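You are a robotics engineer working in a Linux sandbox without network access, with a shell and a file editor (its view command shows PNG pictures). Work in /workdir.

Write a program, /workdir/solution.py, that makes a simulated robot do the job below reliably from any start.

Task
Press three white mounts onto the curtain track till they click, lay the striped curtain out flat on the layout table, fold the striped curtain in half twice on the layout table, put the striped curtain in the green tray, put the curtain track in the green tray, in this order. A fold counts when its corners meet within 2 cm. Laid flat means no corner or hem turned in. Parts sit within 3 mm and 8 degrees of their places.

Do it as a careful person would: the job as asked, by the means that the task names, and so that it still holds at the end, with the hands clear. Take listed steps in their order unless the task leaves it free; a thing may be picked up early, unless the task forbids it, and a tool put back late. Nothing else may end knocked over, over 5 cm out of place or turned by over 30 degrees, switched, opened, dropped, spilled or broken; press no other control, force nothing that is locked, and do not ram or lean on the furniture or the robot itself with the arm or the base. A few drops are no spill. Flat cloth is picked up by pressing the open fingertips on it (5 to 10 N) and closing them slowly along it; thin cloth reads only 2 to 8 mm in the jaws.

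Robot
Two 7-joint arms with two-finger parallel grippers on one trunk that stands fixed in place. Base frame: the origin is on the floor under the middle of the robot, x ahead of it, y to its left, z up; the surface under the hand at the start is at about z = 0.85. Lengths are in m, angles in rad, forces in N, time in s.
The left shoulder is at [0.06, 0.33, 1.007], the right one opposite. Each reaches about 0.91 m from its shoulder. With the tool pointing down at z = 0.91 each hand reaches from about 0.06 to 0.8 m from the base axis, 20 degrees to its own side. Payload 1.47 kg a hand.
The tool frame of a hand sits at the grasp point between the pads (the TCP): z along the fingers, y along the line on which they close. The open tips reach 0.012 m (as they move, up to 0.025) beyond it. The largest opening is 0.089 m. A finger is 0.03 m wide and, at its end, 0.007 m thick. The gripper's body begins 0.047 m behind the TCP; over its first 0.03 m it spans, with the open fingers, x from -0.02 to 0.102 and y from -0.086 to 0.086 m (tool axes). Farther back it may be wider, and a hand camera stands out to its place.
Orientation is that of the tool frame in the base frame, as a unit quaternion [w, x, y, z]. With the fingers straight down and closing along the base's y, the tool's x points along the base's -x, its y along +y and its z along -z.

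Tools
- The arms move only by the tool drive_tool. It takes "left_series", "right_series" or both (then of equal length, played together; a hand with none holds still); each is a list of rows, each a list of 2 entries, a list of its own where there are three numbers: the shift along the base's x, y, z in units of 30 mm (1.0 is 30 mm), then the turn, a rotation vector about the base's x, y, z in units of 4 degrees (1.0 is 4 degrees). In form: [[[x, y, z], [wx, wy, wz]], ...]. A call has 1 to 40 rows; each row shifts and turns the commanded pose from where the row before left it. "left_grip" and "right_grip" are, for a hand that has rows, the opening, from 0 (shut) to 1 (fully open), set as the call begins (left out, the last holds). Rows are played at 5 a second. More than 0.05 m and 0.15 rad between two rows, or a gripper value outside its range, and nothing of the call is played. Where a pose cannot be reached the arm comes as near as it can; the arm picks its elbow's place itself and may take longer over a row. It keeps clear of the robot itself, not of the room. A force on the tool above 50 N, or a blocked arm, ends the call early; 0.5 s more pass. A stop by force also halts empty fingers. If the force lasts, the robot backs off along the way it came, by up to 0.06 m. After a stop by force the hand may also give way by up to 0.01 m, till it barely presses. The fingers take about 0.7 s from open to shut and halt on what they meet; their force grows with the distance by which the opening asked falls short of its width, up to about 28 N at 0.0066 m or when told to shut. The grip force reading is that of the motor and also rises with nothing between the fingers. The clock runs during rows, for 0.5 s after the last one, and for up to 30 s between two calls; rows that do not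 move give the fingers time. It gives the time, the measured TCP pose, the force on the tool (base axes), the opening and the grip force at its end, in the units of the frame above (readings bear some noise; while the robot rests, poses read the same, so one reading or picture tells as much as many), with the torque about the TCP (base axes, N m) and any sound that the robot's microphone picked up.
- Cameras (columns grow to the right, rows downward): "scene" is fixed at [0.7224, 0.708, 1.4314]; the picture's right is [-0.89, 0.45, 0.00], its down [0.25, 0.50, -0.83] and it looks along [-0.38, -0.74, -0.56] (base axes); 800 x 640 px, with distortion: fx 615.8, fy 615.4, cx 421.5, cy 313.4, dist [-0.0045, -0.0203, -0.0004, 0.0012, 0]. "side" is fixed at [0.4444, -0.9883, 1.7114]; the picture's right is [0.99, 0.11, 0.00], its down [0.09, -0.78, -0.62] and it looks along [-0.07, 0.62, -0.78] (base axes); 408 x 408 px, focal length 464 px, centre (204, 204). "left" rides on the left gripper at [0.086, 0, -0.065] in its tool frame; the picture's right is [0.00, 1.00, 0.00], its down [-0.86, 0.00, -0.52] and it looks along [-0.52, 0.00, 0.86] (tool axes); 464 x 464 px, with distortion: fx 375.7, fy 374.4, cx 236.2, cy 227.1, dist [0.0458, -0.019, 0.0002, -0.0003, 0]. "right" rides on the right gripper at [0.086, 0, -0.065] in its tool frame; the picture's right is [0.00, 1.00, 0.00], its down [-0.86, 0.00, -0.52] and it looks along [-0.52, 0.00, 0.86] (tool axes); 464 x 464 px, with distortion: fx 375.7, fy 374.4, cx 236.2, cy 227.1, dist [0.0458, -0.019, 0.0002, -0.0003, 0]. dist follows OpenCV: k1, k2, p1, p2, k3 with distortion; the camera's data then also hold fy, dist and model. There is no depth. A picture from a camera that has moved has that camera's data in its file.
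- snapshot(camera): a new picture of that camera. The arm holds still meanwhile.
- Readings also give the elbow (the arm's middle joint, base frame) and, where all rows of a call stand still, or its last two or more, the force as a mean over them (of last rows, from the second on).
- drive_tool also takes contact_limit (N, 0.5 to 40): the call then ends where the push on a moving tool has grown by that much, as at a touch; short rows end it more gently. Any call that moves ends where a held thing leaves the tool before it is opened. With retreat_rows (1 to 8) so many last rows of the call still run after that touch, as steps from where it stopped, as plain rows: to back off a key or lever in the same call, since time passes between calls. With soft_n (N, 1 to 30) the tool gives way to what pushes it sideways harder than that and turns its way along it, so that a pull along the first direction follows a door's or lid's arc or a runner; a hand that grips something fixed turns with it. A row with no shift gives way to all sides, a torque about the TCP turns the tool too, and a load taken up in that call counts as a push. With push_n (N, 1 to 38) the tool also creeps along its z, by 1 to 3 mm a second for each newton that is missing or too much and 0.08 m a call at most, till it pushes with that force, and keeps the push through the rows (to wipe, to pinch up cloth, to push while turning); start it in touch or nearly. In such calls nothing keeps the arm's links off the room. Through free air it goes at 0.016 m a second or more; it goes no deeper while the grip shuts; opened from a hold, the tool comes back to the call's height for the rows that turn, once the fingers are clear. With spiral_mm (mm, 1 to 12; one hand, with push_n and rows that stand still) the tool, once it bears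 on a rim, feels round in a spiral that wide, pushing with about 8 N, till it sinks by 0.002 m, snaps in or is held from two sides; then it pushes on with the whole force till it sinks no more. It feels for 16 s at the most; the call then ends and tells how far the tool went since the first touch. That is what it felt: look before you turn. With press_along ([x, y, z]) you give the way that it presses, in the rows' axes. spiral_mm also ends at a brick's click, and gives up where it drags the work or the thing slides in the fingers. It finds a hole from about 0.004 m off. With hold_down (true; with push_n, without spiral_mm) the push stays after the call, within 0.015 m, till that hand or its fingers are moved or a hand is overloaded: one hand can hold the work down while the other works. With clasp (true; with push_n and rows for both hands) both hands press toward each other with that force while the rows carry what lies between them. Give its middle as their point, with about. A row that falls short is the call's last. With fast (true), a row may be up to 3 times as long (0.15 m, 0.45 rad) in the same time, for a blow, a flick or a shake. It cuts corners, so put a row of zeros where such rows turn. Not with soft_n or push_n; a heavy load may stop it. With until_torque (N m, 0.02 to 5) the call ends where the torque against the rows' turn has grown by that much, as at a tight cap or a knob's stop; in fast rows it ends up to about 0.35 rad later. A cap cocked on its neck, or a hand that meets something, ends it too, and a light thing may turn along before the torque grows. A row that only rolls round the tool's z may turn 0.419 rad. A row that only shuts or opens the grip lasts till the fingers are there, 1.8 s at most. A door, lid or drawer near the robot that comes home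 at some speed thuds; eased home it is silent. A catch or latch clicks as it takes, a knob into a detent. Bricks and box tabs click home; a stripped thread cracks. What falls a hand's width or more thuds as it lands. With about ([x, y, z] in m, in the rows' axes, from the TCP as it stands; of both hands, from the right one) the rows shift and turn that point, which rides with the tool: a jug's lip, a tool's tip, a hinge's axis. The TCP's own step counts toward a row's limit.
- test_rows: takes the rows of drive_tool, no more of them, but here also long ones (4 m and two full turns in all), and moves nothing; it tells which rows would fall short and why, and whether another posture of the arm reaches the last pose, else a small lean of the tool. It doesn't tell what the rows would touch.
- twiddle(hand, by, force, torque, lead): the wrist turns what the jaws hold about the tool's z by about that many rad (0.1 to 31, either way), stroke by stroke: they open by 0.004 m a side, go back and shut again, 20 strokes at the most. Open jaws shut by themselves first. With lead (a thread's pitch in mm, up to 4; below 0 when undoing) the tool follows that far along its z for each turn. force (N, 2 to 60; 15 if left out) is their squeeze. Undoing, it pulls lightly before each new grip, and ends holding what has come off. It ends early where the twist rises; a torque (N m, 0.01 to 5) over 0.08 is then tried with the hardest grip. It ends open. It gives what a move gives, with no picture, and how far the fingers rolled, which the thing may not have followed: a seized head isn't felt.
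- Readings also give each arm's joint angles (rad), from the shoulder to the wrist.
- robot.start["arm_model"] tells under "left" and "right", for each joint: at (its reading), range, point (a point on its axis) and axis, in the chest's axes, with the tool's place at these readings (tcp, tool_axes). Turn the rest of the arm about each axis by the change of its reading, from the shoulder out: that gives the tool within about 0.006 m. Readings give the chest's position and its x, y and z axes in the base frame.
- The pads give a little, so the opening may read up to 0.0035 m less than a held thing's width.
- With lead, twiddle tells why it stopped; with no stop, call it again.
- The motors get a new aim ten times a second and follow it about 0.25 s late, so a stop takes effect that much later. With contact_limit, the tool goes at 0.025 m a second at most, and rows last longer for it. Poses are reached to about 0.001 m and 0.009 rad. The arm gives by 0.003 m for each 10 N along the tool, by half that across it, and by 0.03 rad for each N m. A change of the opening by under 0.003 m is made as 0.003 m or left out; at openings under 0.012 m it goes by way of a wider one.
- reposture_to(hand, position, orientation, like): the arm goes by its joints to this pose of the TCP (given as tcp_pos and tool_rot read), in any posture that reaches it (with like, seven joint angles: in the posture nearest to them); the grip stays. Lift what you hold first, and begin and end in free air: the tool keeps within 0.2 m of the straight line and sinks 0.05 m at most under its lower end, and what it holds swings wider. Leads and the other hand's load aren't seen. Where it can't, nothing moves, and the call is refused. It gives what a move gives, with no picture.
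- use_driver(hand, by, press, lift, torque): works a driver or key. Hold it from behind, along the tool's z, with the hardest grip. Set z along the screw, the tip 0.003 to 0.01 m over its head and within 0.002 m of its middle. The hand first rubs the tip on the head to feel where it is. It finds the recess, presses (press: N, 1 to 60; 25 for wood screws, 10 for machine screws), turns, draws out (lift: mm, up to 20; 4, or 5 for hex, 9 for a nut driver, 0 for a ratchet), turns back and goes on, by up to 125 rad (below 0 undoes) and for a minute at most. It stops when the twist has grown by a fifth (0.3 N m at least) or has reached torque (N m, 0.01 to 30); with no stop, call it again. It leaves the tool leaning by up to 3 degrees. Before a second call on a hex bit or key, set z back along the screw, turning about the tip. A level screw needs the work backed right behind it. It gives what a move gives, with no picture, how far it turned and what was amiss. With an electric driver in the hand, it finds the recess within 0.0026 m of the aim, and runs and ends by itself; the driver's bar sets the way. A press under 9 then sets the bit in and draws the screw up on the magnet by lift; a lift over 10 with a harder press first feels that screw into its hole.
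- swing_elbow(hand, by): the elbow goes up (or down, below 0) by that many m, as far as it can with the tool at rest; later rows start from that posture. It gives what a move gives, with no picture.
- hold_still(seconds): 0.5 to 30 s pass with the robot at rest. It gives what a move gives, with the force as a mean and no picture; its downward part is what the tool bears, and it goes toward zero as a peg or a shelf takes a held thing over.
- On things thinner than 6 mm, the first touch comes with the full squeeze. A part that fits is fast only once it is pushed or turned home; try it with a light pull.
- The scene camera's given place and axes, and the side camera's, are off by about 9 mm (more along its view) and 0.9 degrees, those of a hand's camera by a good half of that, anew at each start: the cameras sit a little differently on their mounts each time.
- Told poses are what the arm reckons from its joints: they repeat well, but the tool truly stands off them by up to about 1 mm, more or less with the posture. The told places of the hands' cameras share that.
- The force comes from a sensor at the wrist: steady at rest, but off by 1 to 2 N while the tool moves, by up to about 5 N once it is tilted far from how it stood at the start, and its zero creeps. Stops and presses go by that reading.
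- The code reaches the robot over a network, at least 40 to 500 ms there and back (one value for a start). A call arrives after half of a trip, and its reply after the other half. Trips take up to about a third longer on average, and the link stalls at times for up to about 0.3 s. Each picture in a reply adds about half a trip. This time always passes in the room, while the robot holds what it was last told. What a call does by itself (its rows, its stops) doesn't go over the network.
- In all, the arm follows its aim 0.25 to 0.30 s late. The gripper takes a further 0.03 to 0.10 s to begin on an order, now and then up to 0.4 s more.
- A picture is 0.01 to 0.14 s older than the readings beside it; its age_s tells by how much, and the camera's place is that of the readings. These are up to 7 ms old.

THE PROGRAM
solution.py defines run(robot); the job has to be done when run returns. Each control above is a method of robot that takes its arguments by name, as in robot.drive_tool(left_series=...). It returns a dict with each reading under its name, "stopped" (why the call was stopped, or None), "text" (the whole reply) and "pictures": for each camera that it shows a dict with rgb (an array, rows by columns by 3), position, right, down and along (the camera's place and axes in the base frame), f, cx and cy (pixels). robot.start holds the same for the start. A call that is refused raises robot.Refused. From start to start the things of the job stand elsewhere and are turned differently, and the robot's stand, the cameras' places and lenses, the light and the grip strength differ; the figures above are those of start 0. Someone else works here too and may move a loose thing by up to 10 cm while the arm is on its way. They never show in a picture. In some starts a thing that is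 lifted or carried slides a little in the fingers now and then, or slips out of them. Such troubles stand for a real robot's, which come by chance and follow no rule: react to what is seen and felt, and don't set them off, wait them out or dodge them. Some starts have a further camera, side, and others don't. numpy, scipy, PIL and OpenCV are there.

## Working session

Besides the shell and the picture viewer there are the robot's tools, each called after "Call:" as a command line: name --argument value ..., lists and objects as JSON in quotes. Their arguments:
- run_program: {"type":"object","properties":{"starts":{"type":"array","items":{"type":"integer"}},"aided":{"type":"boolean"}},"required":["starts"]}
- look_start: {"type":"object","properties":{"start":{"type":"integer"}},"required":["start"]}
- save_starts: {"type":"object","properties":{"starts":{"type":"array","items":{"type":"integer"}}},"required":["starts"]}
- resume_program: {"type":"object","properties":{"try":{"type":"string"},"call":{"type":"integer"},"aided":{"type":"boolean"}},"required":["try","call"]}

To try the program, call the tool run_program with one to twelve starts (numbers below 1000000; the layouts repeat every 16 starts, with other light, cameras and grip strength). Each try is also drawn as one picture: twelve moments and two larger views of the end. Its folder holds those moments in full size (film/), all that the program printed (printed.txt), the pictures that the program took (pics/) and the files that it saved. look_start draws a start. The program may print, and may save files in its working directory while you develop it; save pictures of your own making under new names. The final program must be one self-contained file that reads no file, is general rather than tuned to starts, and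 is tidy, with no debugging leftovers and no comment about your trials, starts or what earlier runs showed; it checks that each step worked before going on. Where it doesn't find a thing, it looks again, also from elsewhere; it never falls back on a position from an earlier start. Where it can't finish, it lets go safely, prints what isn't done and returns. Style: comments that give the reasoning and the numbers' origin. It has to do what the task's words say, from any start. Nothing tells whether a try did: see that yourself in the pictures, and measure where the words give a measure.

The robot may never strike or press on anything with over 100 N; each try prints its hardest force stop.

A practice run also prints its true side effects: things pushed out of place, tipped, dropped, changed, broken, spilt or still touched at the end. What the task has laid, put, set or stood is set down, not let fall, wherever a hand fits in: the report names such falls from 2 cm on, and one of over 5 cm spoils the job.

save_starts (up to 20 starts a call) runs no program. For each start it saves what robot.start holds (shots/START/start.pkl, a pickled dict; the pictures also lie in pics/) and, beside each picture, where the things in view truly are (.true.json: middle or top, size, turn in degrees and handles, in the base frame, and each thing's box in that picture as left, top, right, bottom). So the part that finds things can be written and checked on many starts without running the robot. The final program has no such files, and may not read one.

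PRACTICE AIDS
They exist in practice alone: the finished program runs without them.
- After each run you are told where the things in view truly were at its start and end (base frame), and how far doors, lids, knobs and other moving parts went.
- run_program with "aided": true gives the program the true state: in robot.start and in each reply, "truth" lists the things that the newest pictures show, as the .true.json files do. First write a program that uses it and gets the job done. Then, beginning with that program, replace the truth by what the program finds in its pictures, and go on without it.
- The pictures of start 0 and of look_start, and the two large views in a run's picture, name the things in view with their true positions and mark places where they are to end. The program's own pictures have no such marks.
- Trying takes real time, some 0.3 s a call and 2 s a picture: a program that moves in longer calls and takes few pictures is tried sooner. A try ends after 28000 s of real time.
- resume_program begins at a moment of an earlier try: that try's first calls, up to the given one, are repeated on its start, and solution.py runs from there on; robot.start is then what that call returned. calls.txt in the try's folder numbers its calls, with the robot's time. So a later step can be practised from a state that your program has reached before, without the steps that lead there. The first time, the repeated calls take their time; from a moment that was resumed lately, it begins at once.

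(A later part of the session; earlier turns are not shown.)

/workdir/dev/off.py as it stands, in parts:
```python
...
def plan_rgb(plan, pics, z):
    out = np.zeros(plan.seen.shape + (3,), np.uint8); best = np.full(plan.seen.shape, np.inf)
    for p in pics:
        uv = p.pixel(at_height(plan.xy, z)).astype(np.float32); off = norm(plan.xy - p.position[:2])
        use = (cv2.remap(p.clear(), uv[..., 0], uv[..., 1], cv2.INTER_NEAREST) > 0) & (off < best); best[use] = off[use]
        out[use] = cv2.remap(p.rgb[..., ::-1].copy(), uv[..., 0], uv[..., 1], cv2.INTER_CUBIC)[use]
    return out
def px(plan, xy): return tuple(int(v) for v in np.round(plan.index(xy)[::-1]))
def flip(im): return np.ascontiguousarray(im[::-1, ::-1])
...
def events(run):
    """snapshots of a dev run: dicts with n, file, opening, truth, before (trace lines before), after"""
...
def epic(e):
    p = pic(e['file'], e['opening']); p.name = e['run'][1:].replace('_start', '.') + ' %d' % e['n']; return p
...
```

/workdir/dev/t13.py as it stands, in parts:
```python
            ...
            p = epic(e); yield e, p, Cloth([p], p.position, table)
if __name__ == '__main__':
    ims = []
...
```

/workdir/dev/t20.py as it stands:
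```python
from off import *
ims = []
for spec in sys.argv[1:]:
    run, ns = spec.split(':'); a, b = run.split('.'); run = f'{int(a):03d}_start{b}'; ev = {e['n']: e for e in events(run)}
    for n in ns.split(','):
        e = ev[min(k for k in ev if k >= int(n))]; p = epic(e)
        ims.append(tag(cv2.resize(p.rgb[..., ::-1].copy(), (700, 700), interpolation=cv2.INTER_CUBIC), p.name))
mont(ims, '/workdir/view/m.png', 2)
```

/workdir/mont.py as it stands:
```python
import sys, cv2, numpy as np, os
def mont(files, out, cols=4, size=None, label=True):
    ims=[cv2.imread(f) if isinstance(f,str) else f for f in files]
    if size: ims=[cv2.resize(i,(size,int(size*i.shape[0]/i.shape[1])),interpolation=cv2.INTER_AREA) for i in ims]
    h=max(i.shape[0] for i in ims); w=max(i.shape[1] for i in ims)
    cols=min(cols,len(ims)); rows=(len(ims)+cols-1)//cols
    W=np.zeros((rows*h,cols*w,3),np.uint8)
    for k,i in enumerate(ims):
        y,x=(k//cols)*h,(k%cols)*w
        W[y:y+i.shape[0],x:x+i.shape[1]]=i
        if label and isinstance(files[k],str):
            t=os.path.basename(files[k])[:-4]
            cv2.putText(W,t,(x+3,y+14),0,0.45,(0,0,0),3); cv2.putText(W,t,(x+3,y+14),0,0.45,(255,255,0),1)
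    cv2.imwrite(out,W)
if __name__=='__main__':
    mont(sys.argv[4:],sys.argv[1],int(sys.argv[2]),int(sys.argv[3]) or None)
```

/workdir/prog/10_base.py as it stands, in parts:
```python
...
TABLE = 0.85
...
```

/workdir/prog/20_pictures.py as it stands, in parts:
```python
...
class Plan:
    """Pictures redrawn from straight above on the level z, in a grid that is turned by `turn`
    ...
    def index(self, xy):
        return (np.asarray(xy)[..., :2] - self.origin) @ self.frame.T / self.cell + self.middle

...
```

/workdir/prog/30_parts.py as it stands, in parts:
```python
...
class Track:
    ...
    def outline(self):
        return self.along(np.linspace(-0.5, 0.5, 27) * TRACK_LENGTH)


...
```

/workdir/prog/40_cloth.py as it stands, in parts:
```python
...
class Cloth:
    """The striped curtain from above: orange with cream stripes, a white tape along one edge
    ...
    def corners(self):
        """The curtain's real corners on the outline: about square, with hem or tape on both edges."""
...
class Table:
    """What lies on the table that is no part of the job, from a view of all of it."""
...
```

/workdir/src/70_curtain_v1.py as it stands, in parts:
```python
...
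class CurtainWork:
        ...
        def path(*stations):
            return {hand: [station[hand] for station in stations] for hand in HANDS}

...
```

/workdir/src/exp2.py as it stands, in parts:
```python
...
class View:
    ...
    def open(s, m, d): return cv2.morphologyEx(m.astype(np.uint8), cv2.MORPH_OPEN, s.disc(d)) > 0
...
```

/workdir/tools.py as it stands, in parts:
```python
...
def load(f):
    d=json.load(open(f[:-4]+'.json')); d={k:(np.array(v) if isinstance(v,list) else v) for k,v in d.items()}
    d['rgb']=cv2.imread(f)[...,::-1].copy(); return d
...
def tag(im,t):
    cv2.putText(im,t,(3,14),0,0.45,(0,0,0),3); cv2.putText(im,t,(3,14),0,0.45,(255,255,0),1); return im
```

View /workdir/view/m.png

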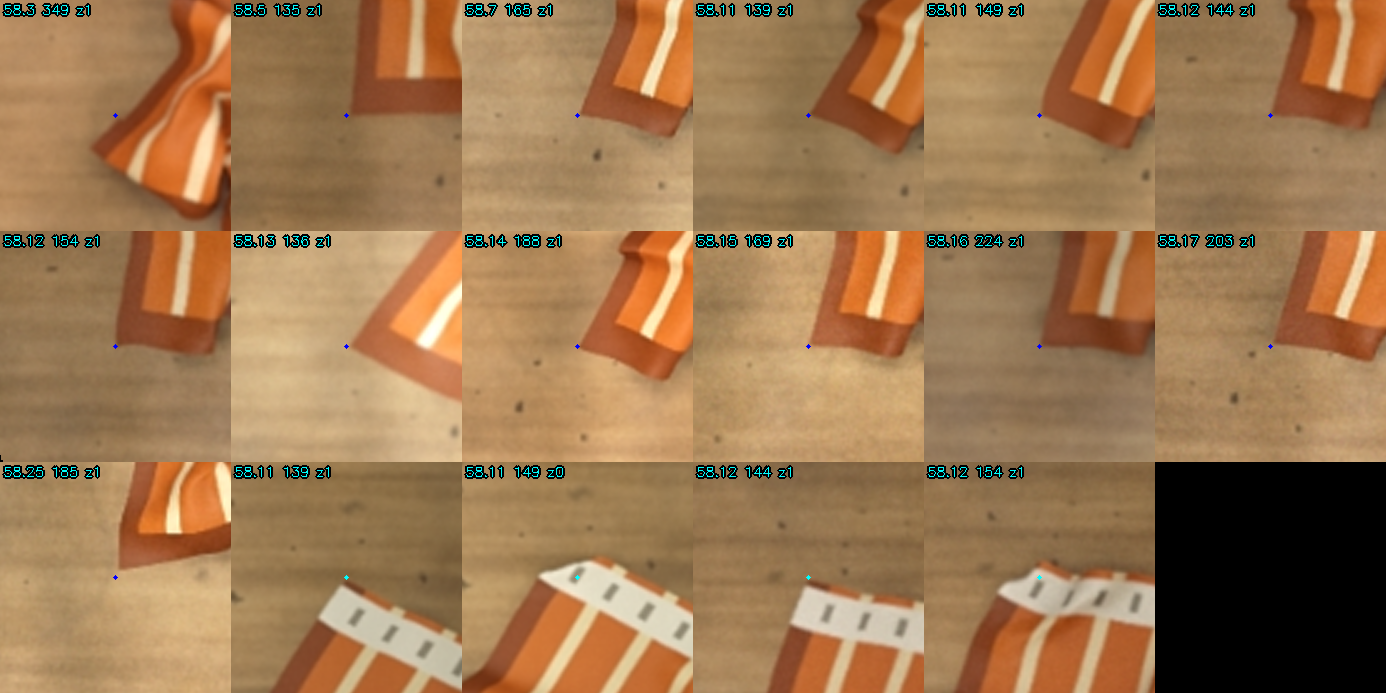

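```bash
cd /workdir/dev; grep -l -i "middle" var*.py; cat var11.py | head -70; sed -n 1,30p ../runs/058_start7/printed.txt | cut -c1-300
```

```text
var10.py
var3.py
var9.py
A = np.array([-0.565, 0.825]); L = np.array([0.825, 0.565])
def rel(arms, text, cam='scene'):
    arms.call('snapshot', camera=cam)
    for t in arms.readings.get('truth') or []:
        if t['name'] == 'striped curtain':
            c = np.array(t['own_corners']); o = c[:2, :2].mean(0); r = arms.pose('right').p
            f = lambda p, z=TABLE: (int(1000 * (p[:2] - o) @ A), int(1000 * (p[:2] - o) @ L), int(1000 * (p[2] - z)))
            print(text, [f(p) for p in c[2:]], 'tcp', f(r, TABLE + TIP) if r[2] < 0.95 else (o * 1000).astype(int), 'max', max(int(1000 * norm(a - b)) for a in c for b in c))
def shift(arms, ahead=0, out=0, h=None, hands=HANDS, **kw):
    goals = {}
    for hand in hands:
        p = arms.pose(hand); q = p.p + at_height(ahead * A + out * SIDE[hand] * L, 0)
        if h is not None: q[2] = TABLE + TIP + h
        goals[hand] = p.at(q)
    return arms.move(goals, **kw)
def top(arms, text):
    arms.travel({'left': overhead((0.36, 0.06), 1.05)}); rel(arms, text, 'left')



def rel(arms, text, cam='scene'):
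    arms.call('snapshot', camera=cam)
    for t in arms.readings.get('truth') or []:
        if t['name'] == 'striped curtain':
            c = np.array(t['own_corners']); r = arms.pose('right').p; o = r[:2] if r[2] < 1.06 and r[1] > -0.3 else c[:, :2].mean(0)
            f = lambda p, z=TABLE: (int(1000 * (p[:2] - o) @ A), int(1000 * (p[:2] - o) @ L), int(1000 * (p[2] - z)))
            print(text, [f(p) for p in c], 'max', max(int(1000 * norm(a - b)) for a in c for b in c))

def gath(arms):
    c = [np.array(t['own_corners']) for t in PROXY.truth if t['name'] == 'striped curtain'][0][:, :2] @ A
    return f"{1000 * (c[0] - c[3]):.0f}/{1000 * (c[1] - c[2]):.0f}"
def run(robot):
    arms, table = resumed(robot, '007_start10'); W = CurtainWork(arms, table); v = counter(); print('V', v); W.near = np.array([0.44, 0])
    opening, force, n, inset = [(0.06, 7, 4, 0.015), (0.06, 15, 8, 0.015), (0.06, 3, 4, 0.015), (0.06, 7, 4, 0.003), (0.085, 7, 6, 0.015)][v]
    box = W.look().quadrangle()[0]
    box = np.roll(box, -np.argmin((box + np.roll(box, -1, 0))[:, 1]), 0)
    near, far = (box[0] + box[3]) / 2, (box[1] + box[2]) / 2
    mid = Edge(at_height((near + far) / 2, 0), heading(far - near), norm(far - near) - 2 * inset, 1)
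    hold = Hold(0, 0, {}, {'left': 0, 'right': -1}, {})
    arms.travel({h: p[0] for h, p in hold.through(mid.moved(0, 0.06, 0)).items()}, opening)
    arms.move(hold.through(mid.moved(0, 0.001 if opening < 0.07 else -0.004, 0)), step=0.03)
    arms.stay(HANDS, rest=4, push_n=force); out = [gath(arms)]
    for g in np.linspace(opening, 0, n + 1)[1:]:
        arms.stay(HANDS, g, rest=2, push_n=force); out.append(gath(arms) + ' z%.1f' % (1000 * (arms.pose('right').p[2] - TABLE)))
    arms.stay(HANDS, rest=4); out.append('wait ' + gath(arms) + ' gf%.0f' % arms.readings['right_grip_force'])
    arms.move({h: arms.pose(h).up(0.01) for h in HANDS}, rest=3); out.append('up ' + gath(arms))
    print(out, [arms.width(h) for h in HANDS])
    arms.move(hold.through(mid.moved(-0.04, 0.08, 0), mid.moved(-0.12, 0.17, 0)), step=0.03, rest=3); rel(arms, 'hang')
parked at 207; F1 [12, 11] flaw 0.011; F2 [8, 23, 20, 20, 14, 23] flaw 0.011; t324; F1 [11, 7] flaw 0.009; F2 [15, 24, 21, 26, 21, 4] flaw 0.013; t574; in tray True; done
```

```bash
cd /workdir; for r in 049 050 051 052 053 054 055 056 057; do echo "== $r"; cut -c1-330 runs/${r}_start10/printed.txt | head -9; done; sed -n 18,60p dev/var10.py | cut -c1-220
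```

```text
== 049
V 1
held [(-45, 7, 16), (-58, 18, 4)] tcp (-45, 9, 15) max 62
end [(25, -2, 20), (-48, 19, 10)] tcp [269  71] max 78
== 050
V 2
held [(-37, -4, 26), (-32, 18, 25)] tcp (-35, 10, 13) max 44
end [(3, -3, 16), (-2, 9, 7)] tcp [269  75] max 16
== 051
V 0
[0.0032, 0.0029]
hang [(23, -6, 1), (21, -12, 17), (-2, -1, 14), (-11, 1, 1)] max 38
laid [(147, -4, 6), (135, -10, 6), (114, -14, 10), (147, 3, 1)] max 38
end [(11, 2, 7), (-1, -4, 6), (-20, -7, 11), (10, 9, 1)] max 37
== 052
V 1
[0.0032, 0.0029]
hang [(25, -11, 3), (19, -10, 4), (-17, 6, 4), (-33, 2, 2)] max 60
laid [(146, -7, 4), (134, -8, 5), (115, 6, 5), (144, 8, 1)] max 34
end [(11, -6, 4), (-1, -8, 5), (-19, 6, 5), (9, 8, 1)] max 34
== 053
V 2
[0.0036, 0.002]
hang [(7, 7, 7), (12, -6, 10), (-16, 2, 10), (-71, 58, 9)] max 106
laid [(166, 22, 7), (146, -8, 1), (100, -1, 13), (69, 53, 1)] max 101
end [(44, 5, 6), (26, -25, 1), (-19, -17, 13), (-51, 37, 1)] max 101
== 054
V 0
['329/322', '318/310 z26.0', '305/295 z27.3', '294/279 z27.6', '289/269 z27.0', 'wait 289/269 gf3', 'up 289/268'] [0.0032, 0.0036]
hang [(20, -14, 32), (20, -9, 37), (0, 1, 34), (-3, -10, 15)] max 32
== 055
V 1
['330/323', '323/315 z24.3', '312/303 z25.1', '307/298 z26.2', '300/291 z27.1', '297/288 z27.5', '292/280 z27.5', '293/275 z27.4', '292/271 z27.0', 'wait 292/271 gf13', 'up 295/271'] [0.0029, 0.0032]
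hang [(21, -7, 17), (20, -12, 36), (3, -1, 36), (4, -3, 15)] max 27
== 056
V 2
['330/324', '320/312 z25.8', '305/296 z27.3', '297/282 z27.7', '295/270 z27.2', 'wait 295/270 gf27', 'up 296/270'] [0.0023, 0.0029]
hang [(14, 1, 16), (16, -8, 35), (0, 0, 34), (-1, -5, 13)] max 28
== 057
V 3
['330/324', '320/311 z25.7', '305/295 z27.2', '296/282 z27.5', '288/270 z27.1', 'wait 288/270 gf4', 'up 288/270'] [0.0032, 0.0029]
hang [(26, -11, 32), (22, 1, 36), (5, -1, 35), (-6, 0, 16)] max 37



def rel(arms, text, cam='scene'):
    arms.call('snapshot', camera=cam)
    for t in arms.readings.get('truth') or []:
        if t['name'] == 'striped curtain':
            c = np.array(t['own_corners']); r = arms.pose('right').p; o = r[:2] if r[2] < 1.06 and r[1] > -0.3 else c[:, :2].mean(0)
            f = lambda p, z=TABLE: (int(1000 * (p[:2] - o) @ A), int(1000 * (p[:2] - o) @ L), int(1000 * (p[2] - z)))
            print(text, [f(p) for p in c], 'max', max(int(1000 * norm(a - b)) for a in c for b in c))
def run(robot):
    arms, table = resumed(robot, '007_start10'); W = CurtainWork(arms, table); v = counter(); print('V', v); W.near = np.array([0.44, 0])
    opening, top_h, run_ = [(0.06, 0.15, 0.18), (0.06, 0.135, 0.24), (0.045, 0.16, 0.15)][v]
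    box = W.look().quadrangle()[0]
    box = np.roll(box, -np.argmin((box + np.roll(box, -1, 0))[:, 1]), 0)
    near, far = (box[0] + box[3]) / 2, (box[1] + box[2]) / 2
    mid = Edge(at_height((near + far) / 2, 0), heading(far - near), norm(far - near) - 0.03, 1)
    hold = Hold(0, 0, {}, {'left': 0, 'right': -1}, {})
    W.pinch({h: p[0] for h, p in hold.through(mid.moved(0, 0.004, 0)).items()}, opening); print([arms.width(h) for h in HANDS])
    arms.move(hold.through(mid.moved(-0.04, 0.08, 0), mid.moved(-0.12, top_h, 0)), step=0.03, rest=3); rel(arms, 'hang'); arms.call('snapshot', camera='side')
    arms.move(hold.through(mid.moved(run_ - 0.12, 0.02, 0)), step=0.02); rel(arms, 'laid')
    W.release(HANDS)
    arms.travel({'left': overhead(mid.moved(run_ - 0.18, 0).middle, 1.07)}); rel(arms, 'end', 'left')
```

```bash
cd /workdir/dev; python3 ls.py 058_start12 237 250 -a -c | cut -c1-200; echo; python3 ls.py 058_start3 389 400 -a -c | cut -c1-200; python3 t20.py 58.12:239,240
```

```text
 [237 drive l22 r22 {} t=433] | l [.2485 .0542 1.2816] F[2.5 -3.8 -.3] w.002 gf27.8 | r [.4187 -.1963 1.2804] F[-2.2 3.5 -.2] w.0017 gf27.9
    T curtain [[.419 -.198 1.255] [.432 -.194 .871] [.265 .08 .882] [.246 .057 1.256]] top 1.267 open .08
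 [238 drive l14 r14 {} t=437] | l [.4698 .2044 1.0077] F[2.2 -3.1 .1] w.002 gf28.3 | r [.6409 -.0441 1.0069] F[-2.2 2.9 1.0] w.0017 gf28.1
    T curtain [[.641 -.046 .982] [.423 -.203 .851] [.24 .07 .851] [.467 .207 .982]] top .993 open .66
 [239 drive l7 r7 {} t=439] | l [.3304 .1103 .975] F[3.1 -4.3 -.1] w.002 gf27.4 | r [.5017 -.1405 .9748] F[-2.2 4.2 .1] w.0017 gf28.2
    T curtain [[.502 -.142 .95] [.423 -.203 .851] [.239 .07 .851] [.328 .113 .949]] top .961 open .5
 [240 snaps {camera: left} t=439]
240 < find_corner [.2375 .0727]
 [241 snaps {camera: right} t=439]
241 < find_corner [ .4591 -.1776]
 [242 drive l8 r8 {} t=442] | l [.2546 .0774 .8877] F[.7 -.8 .0] w.002 gf27.8 | r [.455 -.1503 .8897] F[-.6 .5 .2] w.0017 gf28.2
    T curtain [[.457 -.15 .864] [.423 -.201 .851] [.229 .069 .851] [.254 .082 .862]] top .874 open .51
 [243 drive l1 r1 {g: .67 g: .67} t=444] | l [.2533 .0776 .8874] F[.2 .0 -.1] w.0605 gf0.1 | r [.4551 -.1508 .8896] F[.1 -.2 .2] w.0595 gf0.0
    T curtain [[.47 -.143 .855] [.423 -.2 .851] [.228 .068 .851] [.246 .083 .854]] top .873 open .51
 [244 drive l2 r2 {} t=445]
    T curtain [[.462 -.154 .856] [.423 -.2 .851] [.228 .068 .851] [.246 .083 .854]] top .874 open .51
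 [245 drive l1 r1 {g: .0 g: .0} t=446] | l [.254 .0777 .9651] F[.2 .1 -.3] w.0 gf21.0 | r [.455 -.1502 .9648] F[.4 -.1 .4] w.0 gf20.5
 [246 drive l5 r5 {} t=449] | l [.2539 .0776 .881] F[.2 -.1 .0] w.0 gf20.5 | r [.4552 -.1522 .8804] F[.2 .0 .2] w.0 gf21.3
    T curtain [[.456 -.162 .852] [.423 -.2 .851] [.228 .067 .851] [.246 .081 .851]] top .87 open .51
 [247 drive l4 r4 {push_n: 6} t=450] | l [.2546 .0769 .8761] F[-1.5 .9 8.7] w.0 gf20.4 | r [.4563 -.1517 .8763] F[-1.0 -1.1 6.9] w.0 gf20.6
    T curtain [[.457 -.162 .851] [.423 -.2 .851] [.229 .067 .851] [.247 .078 .851]] top .865 open .51
 [248 drive l3 r3 {} t=452] | l [.2537 .0778 .9616] F[.1 -.2 -.1] w.0 gf20.3 | r [.4557 -.151 .9618] F[.2 -.2 .1] w.0 gf20.6
    T curtain [[.455 -.162 .852] [.423 -.2 .851] [.227 .068 .851] [.246 .078 .852]] top .871 open .51
 [249 drive l7 r7 {fast: True g: 1.0 g: 1.0} t=454]
 [250 snaps {camera: left} t=454]
250 < cloth flaw .123 rag .006 box [[.423 -.197] [.591 -.082] [.391 .194] [.224 .075]] corners [([.228 .062] 1 ([.425 -.199] None]
250 > checked 1

 [389 drive l14 r14 {} t=531] | l [.5029 .2056 1.0087] F[3.3 -4.6 .0] w.0015 gf24.6 | r [.6735 -.0467 1.0082] F[-3.4 4.8 .3] w.0021 gf25.2
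    T curtain [[.506 .2 .983] [.315 .07 .851] [.475 -.194 .851] [.67 -.04 .998]] top 1.0 open .63
 [390 drive l7 r7 {} t=533] | l [.3646 .1133 .9761] F[4.2 -6.2 -.4] w.0015 gf24.7 | r [.5376 -.1413 .9738] F[-4.0 6.1 .1] w.0021 gf25.1
    T curtain [[.368 .108 .951] [.315 .07 .851] [.475 -.194 .851] [.533 -.135 .963]] top .965 open .47
 [391 snaps {camera: left} t=533]
391 < find_corner [.3195 .0991]
 [392 snaps {camera: right} t=533]
392 < find_corner [ .4756 -.1978]
 [393 drive l9 r9 {} t=536] | l [.3357 .0998 .8885] F[1.2 -3.1 -.2] w.0015 gf25.0 | r [.4804 -.1751 .8896] F[-1.7 3.1 -.4] w.0021 gf25.0
    T curtain [[.334 .095 .863] [.315 .07 .851] [.474 -.194 .851] [.473 -.173 .879]] top .881 open .47
 [394 drive l1 r1 {g: .67 g: .67} t=537] | l [.335 .1016 .8873] F[-.3 -.4 -.2] w.06 gf0.1 | r [.481 -.1771 .8899] F[-.4 .4 -.4] w.06 gf0.1
    T curtain [[.326 .105 .859] [.315 .07 .851] [.474 -.194 .851] [.446 -.185 .862]] top .872 open .48
 [395 drive l2 r2 {} t=538]
 [396 drive l1 r1 {g: .0 g: .0} t=539] | l [.3346 .1016 .9657] F[-.3 .0 -.5] w.0 gf20.6 | r [.4808 -.1769 .965] F[.0 .2 -.2] w.0 gf19.0
 [397 drive l5 r5 {} t=541] | l [.335 .1024 .8808] F[-.4 -.4 .2] w.0 gf20.6 | r [.4811 -.1768 .8812] F[-.5 .1 -.2] w.0 gf19.1
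    T curtain [[.338 .105 .851] [.315 .07 .851] [.474 -.194 .851] [.444 -.188 .862]] top .869 open .48
 [398 drive l4 r4 {push_n: 6} t=542] | l [.3357 .1015 .8769] F[-2.1 .2 7.9] w.0 gf19.6 | r [.482 -.1767 .8758] F[-1.6 -.4 6.5] w.0 gf19.2
    T curtain [[.339 .105 .851] [.315 .07 .851] [.475 -.193 .85] [.447 -.19 .864]] top .867 open .48
 [399 drive l3 r3 {} t=544] | l [.3345 .1022 .9624] F[-.4 -.3 -.4] w.0 gf20.1 | r [.4811 -.1772 .9608] F[-.2 -.1 -.6] w.0 gf18.9
    T curtain [[.33 .11 .852] [.315 .07 .851] [.474 -.194 .851] [.442 -.19 .861]] top .87 open .48
 [400 drive l7 r7 {fast: True g: 1.0 g: 1.0} t=547]
```

View /workdir/view/m.png

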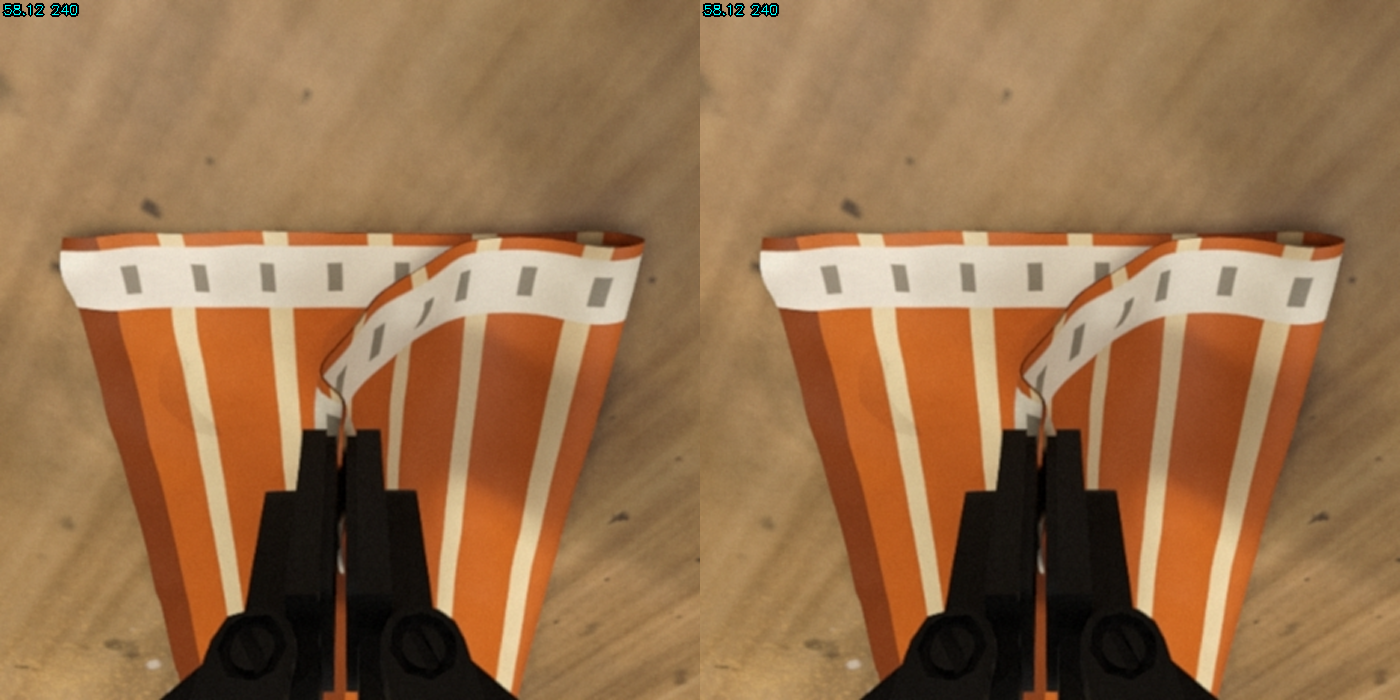

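```bash
cd /workdir; for r in $(ls runs | sed -n '/^0[2-4][0-9]_start10/p'); do echo "== $r $(grep -c . runs/$r/calls.txt) $(grep -v '^$' runs/$r/printed.txt | tail -3 | cut -c1-150 | tr '\n' '|')"; done | cut -c1-420
```

```text
== 020_start10 217 0.002|pinched [[0.676, 0.131, 0.85], [0.287, 0.108, 0.851], [0.3, -0.213, 0.861], [0.702, -0.166, 0.851]] 0.866 0.94|opened [[0.691, 0.12, 0.851], [0.287, 0.108, 0.851], [0.3, -0.213, 0.861], [0.702, -0.166, 0.851]] 0.864 0.94|
== 021_start10 156 end [[0.277, 0.161, 0.863], [0.291, 0.176, 0.851], [0.294, -0.158, 0.851], [0.293, -0.151, 0.865]] 0.865 0.49|
== 022_start10 156 end [[0.281, 0.152, 0.858], [0.297, 0.155, 0.851], [0.28, -0.177, 0.852], [0.295, -0.174, 0.864]] 0.866 0.5|
== 023_start10 151     if not W.pinch(poses): raise GiveUp|                           ^^^^^^^^^^^^|<run_path>.GiveUp|
== 024_start10 161 half [[0.273, 0.169, 0.858], [0.414, 0.154, 0.969], [0.419, -0.154, 0.973], [0.283, -0.16, 0.863]] 0.98 0.53|held [[0.268, 0.169, 0.857], [0.293, 0.164, 0.859], [0.305, -0.152, 0.864], [0.285, -0.161, 0.863]] 0.872 0.49|end [[0.267, 0.169, 0.858], [0.28, 0.163, 0.853], [0.298, -0.157, 0.852], [0.285, -0.161, 0.863]] 0.868 0.49|
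== 025_start10 183 look [[294, 164, 858], [312, 142, 852], [423, -152, 853], [404, -147, 863]] 0.867 0.5 gaps [29, 22]|look [[306, 152, 859], [323, 130, 852], [415, -151, 853], [405, -144, 860]] 0.869 0.49 gaps [28, 14]|tray [[492, -478, 855], [441, -508, 855], [490, -472, 860], [495, -473, 858]] 0.911 0.28 gaps [59, 8, 61, 6, 64, 5]|
== 026_start10 193 look [[284, 161, 855], [289, 151, 853], [405, -149, 857], [394, -148, 856]] 0.869 0.49 gaps [11, 11]|look [[494, -77, 851], [448, -65, 851], [497, -75, 856], [484, -64, 853]] 0.883 0.26 gaps [47, 6, 50, 16, 36, 17]|tray [[442, -347, 918], [524, -441, 856], [530, -420, 858], [442, -350, 903]] 0.918 0.27 gaps [21, 15]|
== 027_start10 201 tow [[316, -126, 851], [405, -400, 866], [434, -408, 861], [411, -338, 859]] 0.907 0.47 gaps [30, 62, 73]|tow [[342, -210, 851], [404, -475, 855], [417, -496, 861], [415, -337, 860]] 0.898 0.45 gaps [25]|tray [[344, -216, 851], [403, -481, 855], [417, -504, 861], [419, -345, 861]] 0.898 0.46 gaps [27]|
== 028_start10 176 
== 029_start10 212 tow [[473, -335, 854], [588, -400, 857], [577, -344, 863], [437, -442, 860]] 0.919 0.25 gaps [57]|tow [[476, -362, 855], [592, -482, 858], [583, -427, 857], [438, -521, 856]] 0.895 0.29 gaps [55]|tray [[476, -368, 855], [592, -488, 858], [583, -432, 856], [438, -527, 856]] 0.89 0.3 gaps [56]|
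== 030_start10 257 -- 0.028 0.05 [[359, 34, 855], [359, 25, 854], [446, -193, 851], [451, -190, 859]] 0.883 0.41 gaps [9, 9]|empty|no way|
== 031_start10 249    w [(0.0029, 27.9), (0.002, 27.9)] rel [[-9, -9, -2], [105, 15, -128]]|   DROPPED|end [[356, 64, 854], [356, 59, 853], [364, -116, 853], [490, -10, 864]] 0.907 0.35 gaps [5]|
== 032_start10 208 tow [[530, -332, 901], [593, -393, 864], [545, -344, 864], [538, -344, 878]] 0.909 0.25 gaps [95, 41, 68, 27, 74, 15]|tow [[525, -377, 855], [592, -471, 864], [547, -418, 855], [533, -408, 863]] 0.884 0.3 gaps [46, 70, 32, 86, 18]|tray [[525, -385, 855], [593, -479, 864], [547, -425, 855], [533, -415, 863]] 0.883 0.31 gaps [45, 71, 32, 87, 18]|
== 033_start10 214 tow [[552, -344, 860], [590, -407, 864], [558, -344, 870], [547, -351, 865]] 0.915 0.24 gaps [73, 11, 70, 9, 70, 13]|tow [[548, -421, 855], [588, -484, 864], [553, -420, 861], [543, -429, 863]] 0.894 0.25 gaps [75, 7, 73, 12, 71, 13]|tray [[548, -427, 855], [588, -490, 864], [551, -425, 860], [543, -434, 862]] 0.884 0.27 gaps [75, 6, 74, 11, 71, 12]|
== 034_start10 189 lay [[475, -90, 853], [455, -123, 873], [470, -67, 1156], [470, -74, 1151]] 1.173 0.08 gaps [43, 8]|lay [[466, -96, 851], [430, -121, 860], [420, -66, 1141], [420, -73, 1136]] 1.159 0.1 gaps [44, 8]|lay [[467, -97, 851], [404, -123, 863], [357, -66, 1071], [358, -73, 1067]] 1.089 0.19 gaps [69, 8]|
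== 035_start10 217 tow [[386, -368, 857], [383, -377, 856], [390, -349, 865], [415, -381, 863]] 0.919 0.23 gaps [9, 21, 30, 32, 32, 40]|tow [[387, -445, 857], [384, -454, 856], [392, -426, 865], [416, -459, 863]] 0.901 0.24 gaps [9, 21, 30, 32, 33, 40]|tray [[386, -452, 857], [383, -460, 856], [392, -432, 865], [415, -465, 863]] 0.879 0.26 gaps [8, 22, 30, 32, 33, 40]|
== 036_start10 185 V 0|open [(15, 1, 16), (-37, 33, 27)] low [255  67] max 62|end [(15, 1, 15), (-41, 16, 12)] low [255  67] max 58|
== 037_start10 187 open [(-11, 35, 39), (-25, 29, 20)] low [255  68] max 52|swept [(10, 4, 23), (-7, 19, 12)] low [255  67] max 25|end [(14, 0, 14), (-7, 18, 11)] low [255  67] max 29|
== 038_start10 186 V 2|open [(20, -1, 10), (-49, 15, 11)] low [255  68] max 72|end [(20, -1, 10), (-49, 15, 11)] low [255  68] max 72|
== 039_start10 185 open [(-11, -4, 29), (-160, 123, 26)] tcp (-19, 13, 11) max 204|swept [(-1, -10, 6), (-150, 125, 24)] tcp (20, 14, 11) max 202|end [(-1, -10, 6), (-150, 125, 24)] tcp [252  66] max 202|
== 040_start10 185 open [(-7, 2, 31), (-137, 119, 16)] tcp (-13, 12, 10) max 182|swept [(6, 0, 7), (-129, 122, 14)] tcp (20, 12, 10) max 183|end [(6, 0, 7), (-128, 122, 14)] tcp [254  67] max 183|
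== 041_start10 185 open [(-29, 4, 26), (-25, 7, 11)] tcp (-22, 8, 11) max 38|swept [(7, 4, 7), (-5, 6, 10)] tcp (3, 7, 10) max 13|end [(21, -1, 2), (0, 7, 18)] tcp [249  83] max 28|
== 042_start10 185 open [(-8, 5, 31), (-195, 153, 2)] tcp (-14, 16, 14) max 249|swept [(3, 2, 11), (-195, 154, 2)] tcp (32, 15, 14) max 249|end [(3, 2, 11), (-195, 154, 2)] tcp [252  64] max 249|
== 043_start10 185 open [(-32, 13, 34), (-26, 12, 16)] tcp (-25, 13, 14) max 47|swept [(20, 1, 3), (-6, 17, 6)] tcp (26, 14, 13) max 31|end [(20, 1, 3), (-6, 17, 6)] tcp [250  69] max 31|
== 044_start10 187 open [(-325, -3, 2), (-325, 4, 2)] tcp (-18, 14, 13) max 328|swept [(-325, -3, 2), (-325, 4, 2)] tcp (29, 14, 13) max 328|end [(-325, -3, 2), (-325, 4, 2)] tcp [251  67] max 328|
== 045_start10 207 slid [(21, 1, 4), (-4, 16, 6)] tcp (-29, 42, 5) max 30|up [(21, 1, 4), (-4, 16, 6)] tcp [245  70] max 30|end [(21, 1, 4), (-4, 16, 6)] tcp [245  70] max 30|
== 046_start10 207 slid [(19, 0, 0), (-3, 18, 5)] tcp (-48, 50, 2) max 29|up [(19, 0, 0), (-3, 18, 5)] tcp [237  68] max 29|end [(19, 0, 0), (-3, 18, 5)] tcp [237  68] max 29|
== 047_start10 185 held [[267, 71, 854], [270, 78, 854], [292, 55, 869], [461, 12, 876]] 0.882 0.26 gaps [7, 33, 35]|look [[267, 71, 855], [270, 78, 853], [275, 74, 870], [461, 19, 873]] 0.873 0.26 gaps [7, 17, 18]|   box [[356, -67], [527, 62], [427, 194], [262, 75]]|
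== 048_start10 184 V 0|held [(-34, 0, 39), (-34, -5, 30)] tcp (-34, 0, 15) max 50|end [(21, -8, 10), (11, -7, 5)] tcp [280  75] max 25|
== 049_start10 184 V 1|held [(-45, 7, 16), (-58, 18, 4)] tcp (-45, 9, 15) max 62|end [(25, -2, 20), (-48, 19, 10)] tcp [269  71] max 78|
```

```bash
cd /workdir/dev; cat mk_state.py; cat > t21.py <<'E'
from off import *
def table_of(run):
    p = f'/workdir/runs/{run}/table.pkl'
    if not os.path.exists(p):
        ev = events(run); k = [i for i, e in enumerate(ev) if any(a.startswith('< cloth') for a in e['after'])][0]
        sv = [i for i, e in enumerate(ev[:k]) if any(a.startswith('< scene') for a in e['after'])][-1]
        T = Table([epic(e) for e in ev[sv - 2:sv + 1]]); d = dict(T.__dict__); d['plan'] = dict(T.plan.__dict__); pickle.dump(d, open(p, 'wb'))
    d = pickle.load(open(p, 'rb')); T = Table.__new__(Table); T.__dict__.update(d); T.plan = Plan.__new__(Plan); T.plan.__dict__.update(d['plan']); return T
def show(c, p, e, half=0.25, W=460):
    im = plan_rgb(c.plan, [p], TABLE + 0.002); im[c.hem] = im[c.hem] // 2 + np.array([100, 0, 0], np.uint8); im[c.tape] = im[c.tape] // 2 + np.array([0, 100, 0], np.uint8)
    for q in c.outline[::2]: cv2.circle(im, px(c.plan, q), 0, (0, 0, 0))
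    for k in c.corners(): cv2.circle(im, px(c.plan, k.xy), 8, (0, 255, 255), 2)
    i, j = np.round(c.plan.index((c.outline.min(0) + c.outline.max(0)) / 2)).astype(int); n = int(half * 1000)
    im = cv2.copyMakeBorder(im, n, n, n, n, cv2.BORDER_CONSTANT)[i:i + 2 * n, j:j + 2 * n]
    return tag(cv2.resize(flip(im), (W, W)), p.name)
if __name__ == '__main__':
    ims = []
    for spec in sys.argv[1:]:
        run, ns = spec.split(':'); a, b = run.split('.'); run = f'{int(a):03d}_start{b}'; ev = {e['n']: e for e in events(run)}
        for n in ns.split(','):
            e = ev[int(n)]; p = epic(e); c = Cloth([p], e['curtain'][:, :2].mean(0), table_of(run)); ims.append(show(c, p, e))
    mont(ims, '/workdir/view/m.png', 3)
E
python3 t21.py 58.5:135 58.13:136 58.15:169 58.12:144 58.11:139 58.16:224
```

```text
# save cal + table of a dev run for resumed experiments
from off import *
for run in sys.argv[1:]:
    E = events(run); svs = [e for e in E if any(l.startswith('< scene') for l in e['after'])]
    lf = [e for e in svs if any('lay_flat' in l for l in e['after'])]; sv = (lf or svs)[0]
    i = E.index(sv); table = Table([epic(E[i-1]), epic(sv)])
    d = dict(table.__dict__); d['plan'] = table.plan.__dict__
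    pickle.dump((cal(run), d), open(f'/workdir/runs/{run}/state.pkl', 'wb'))
```

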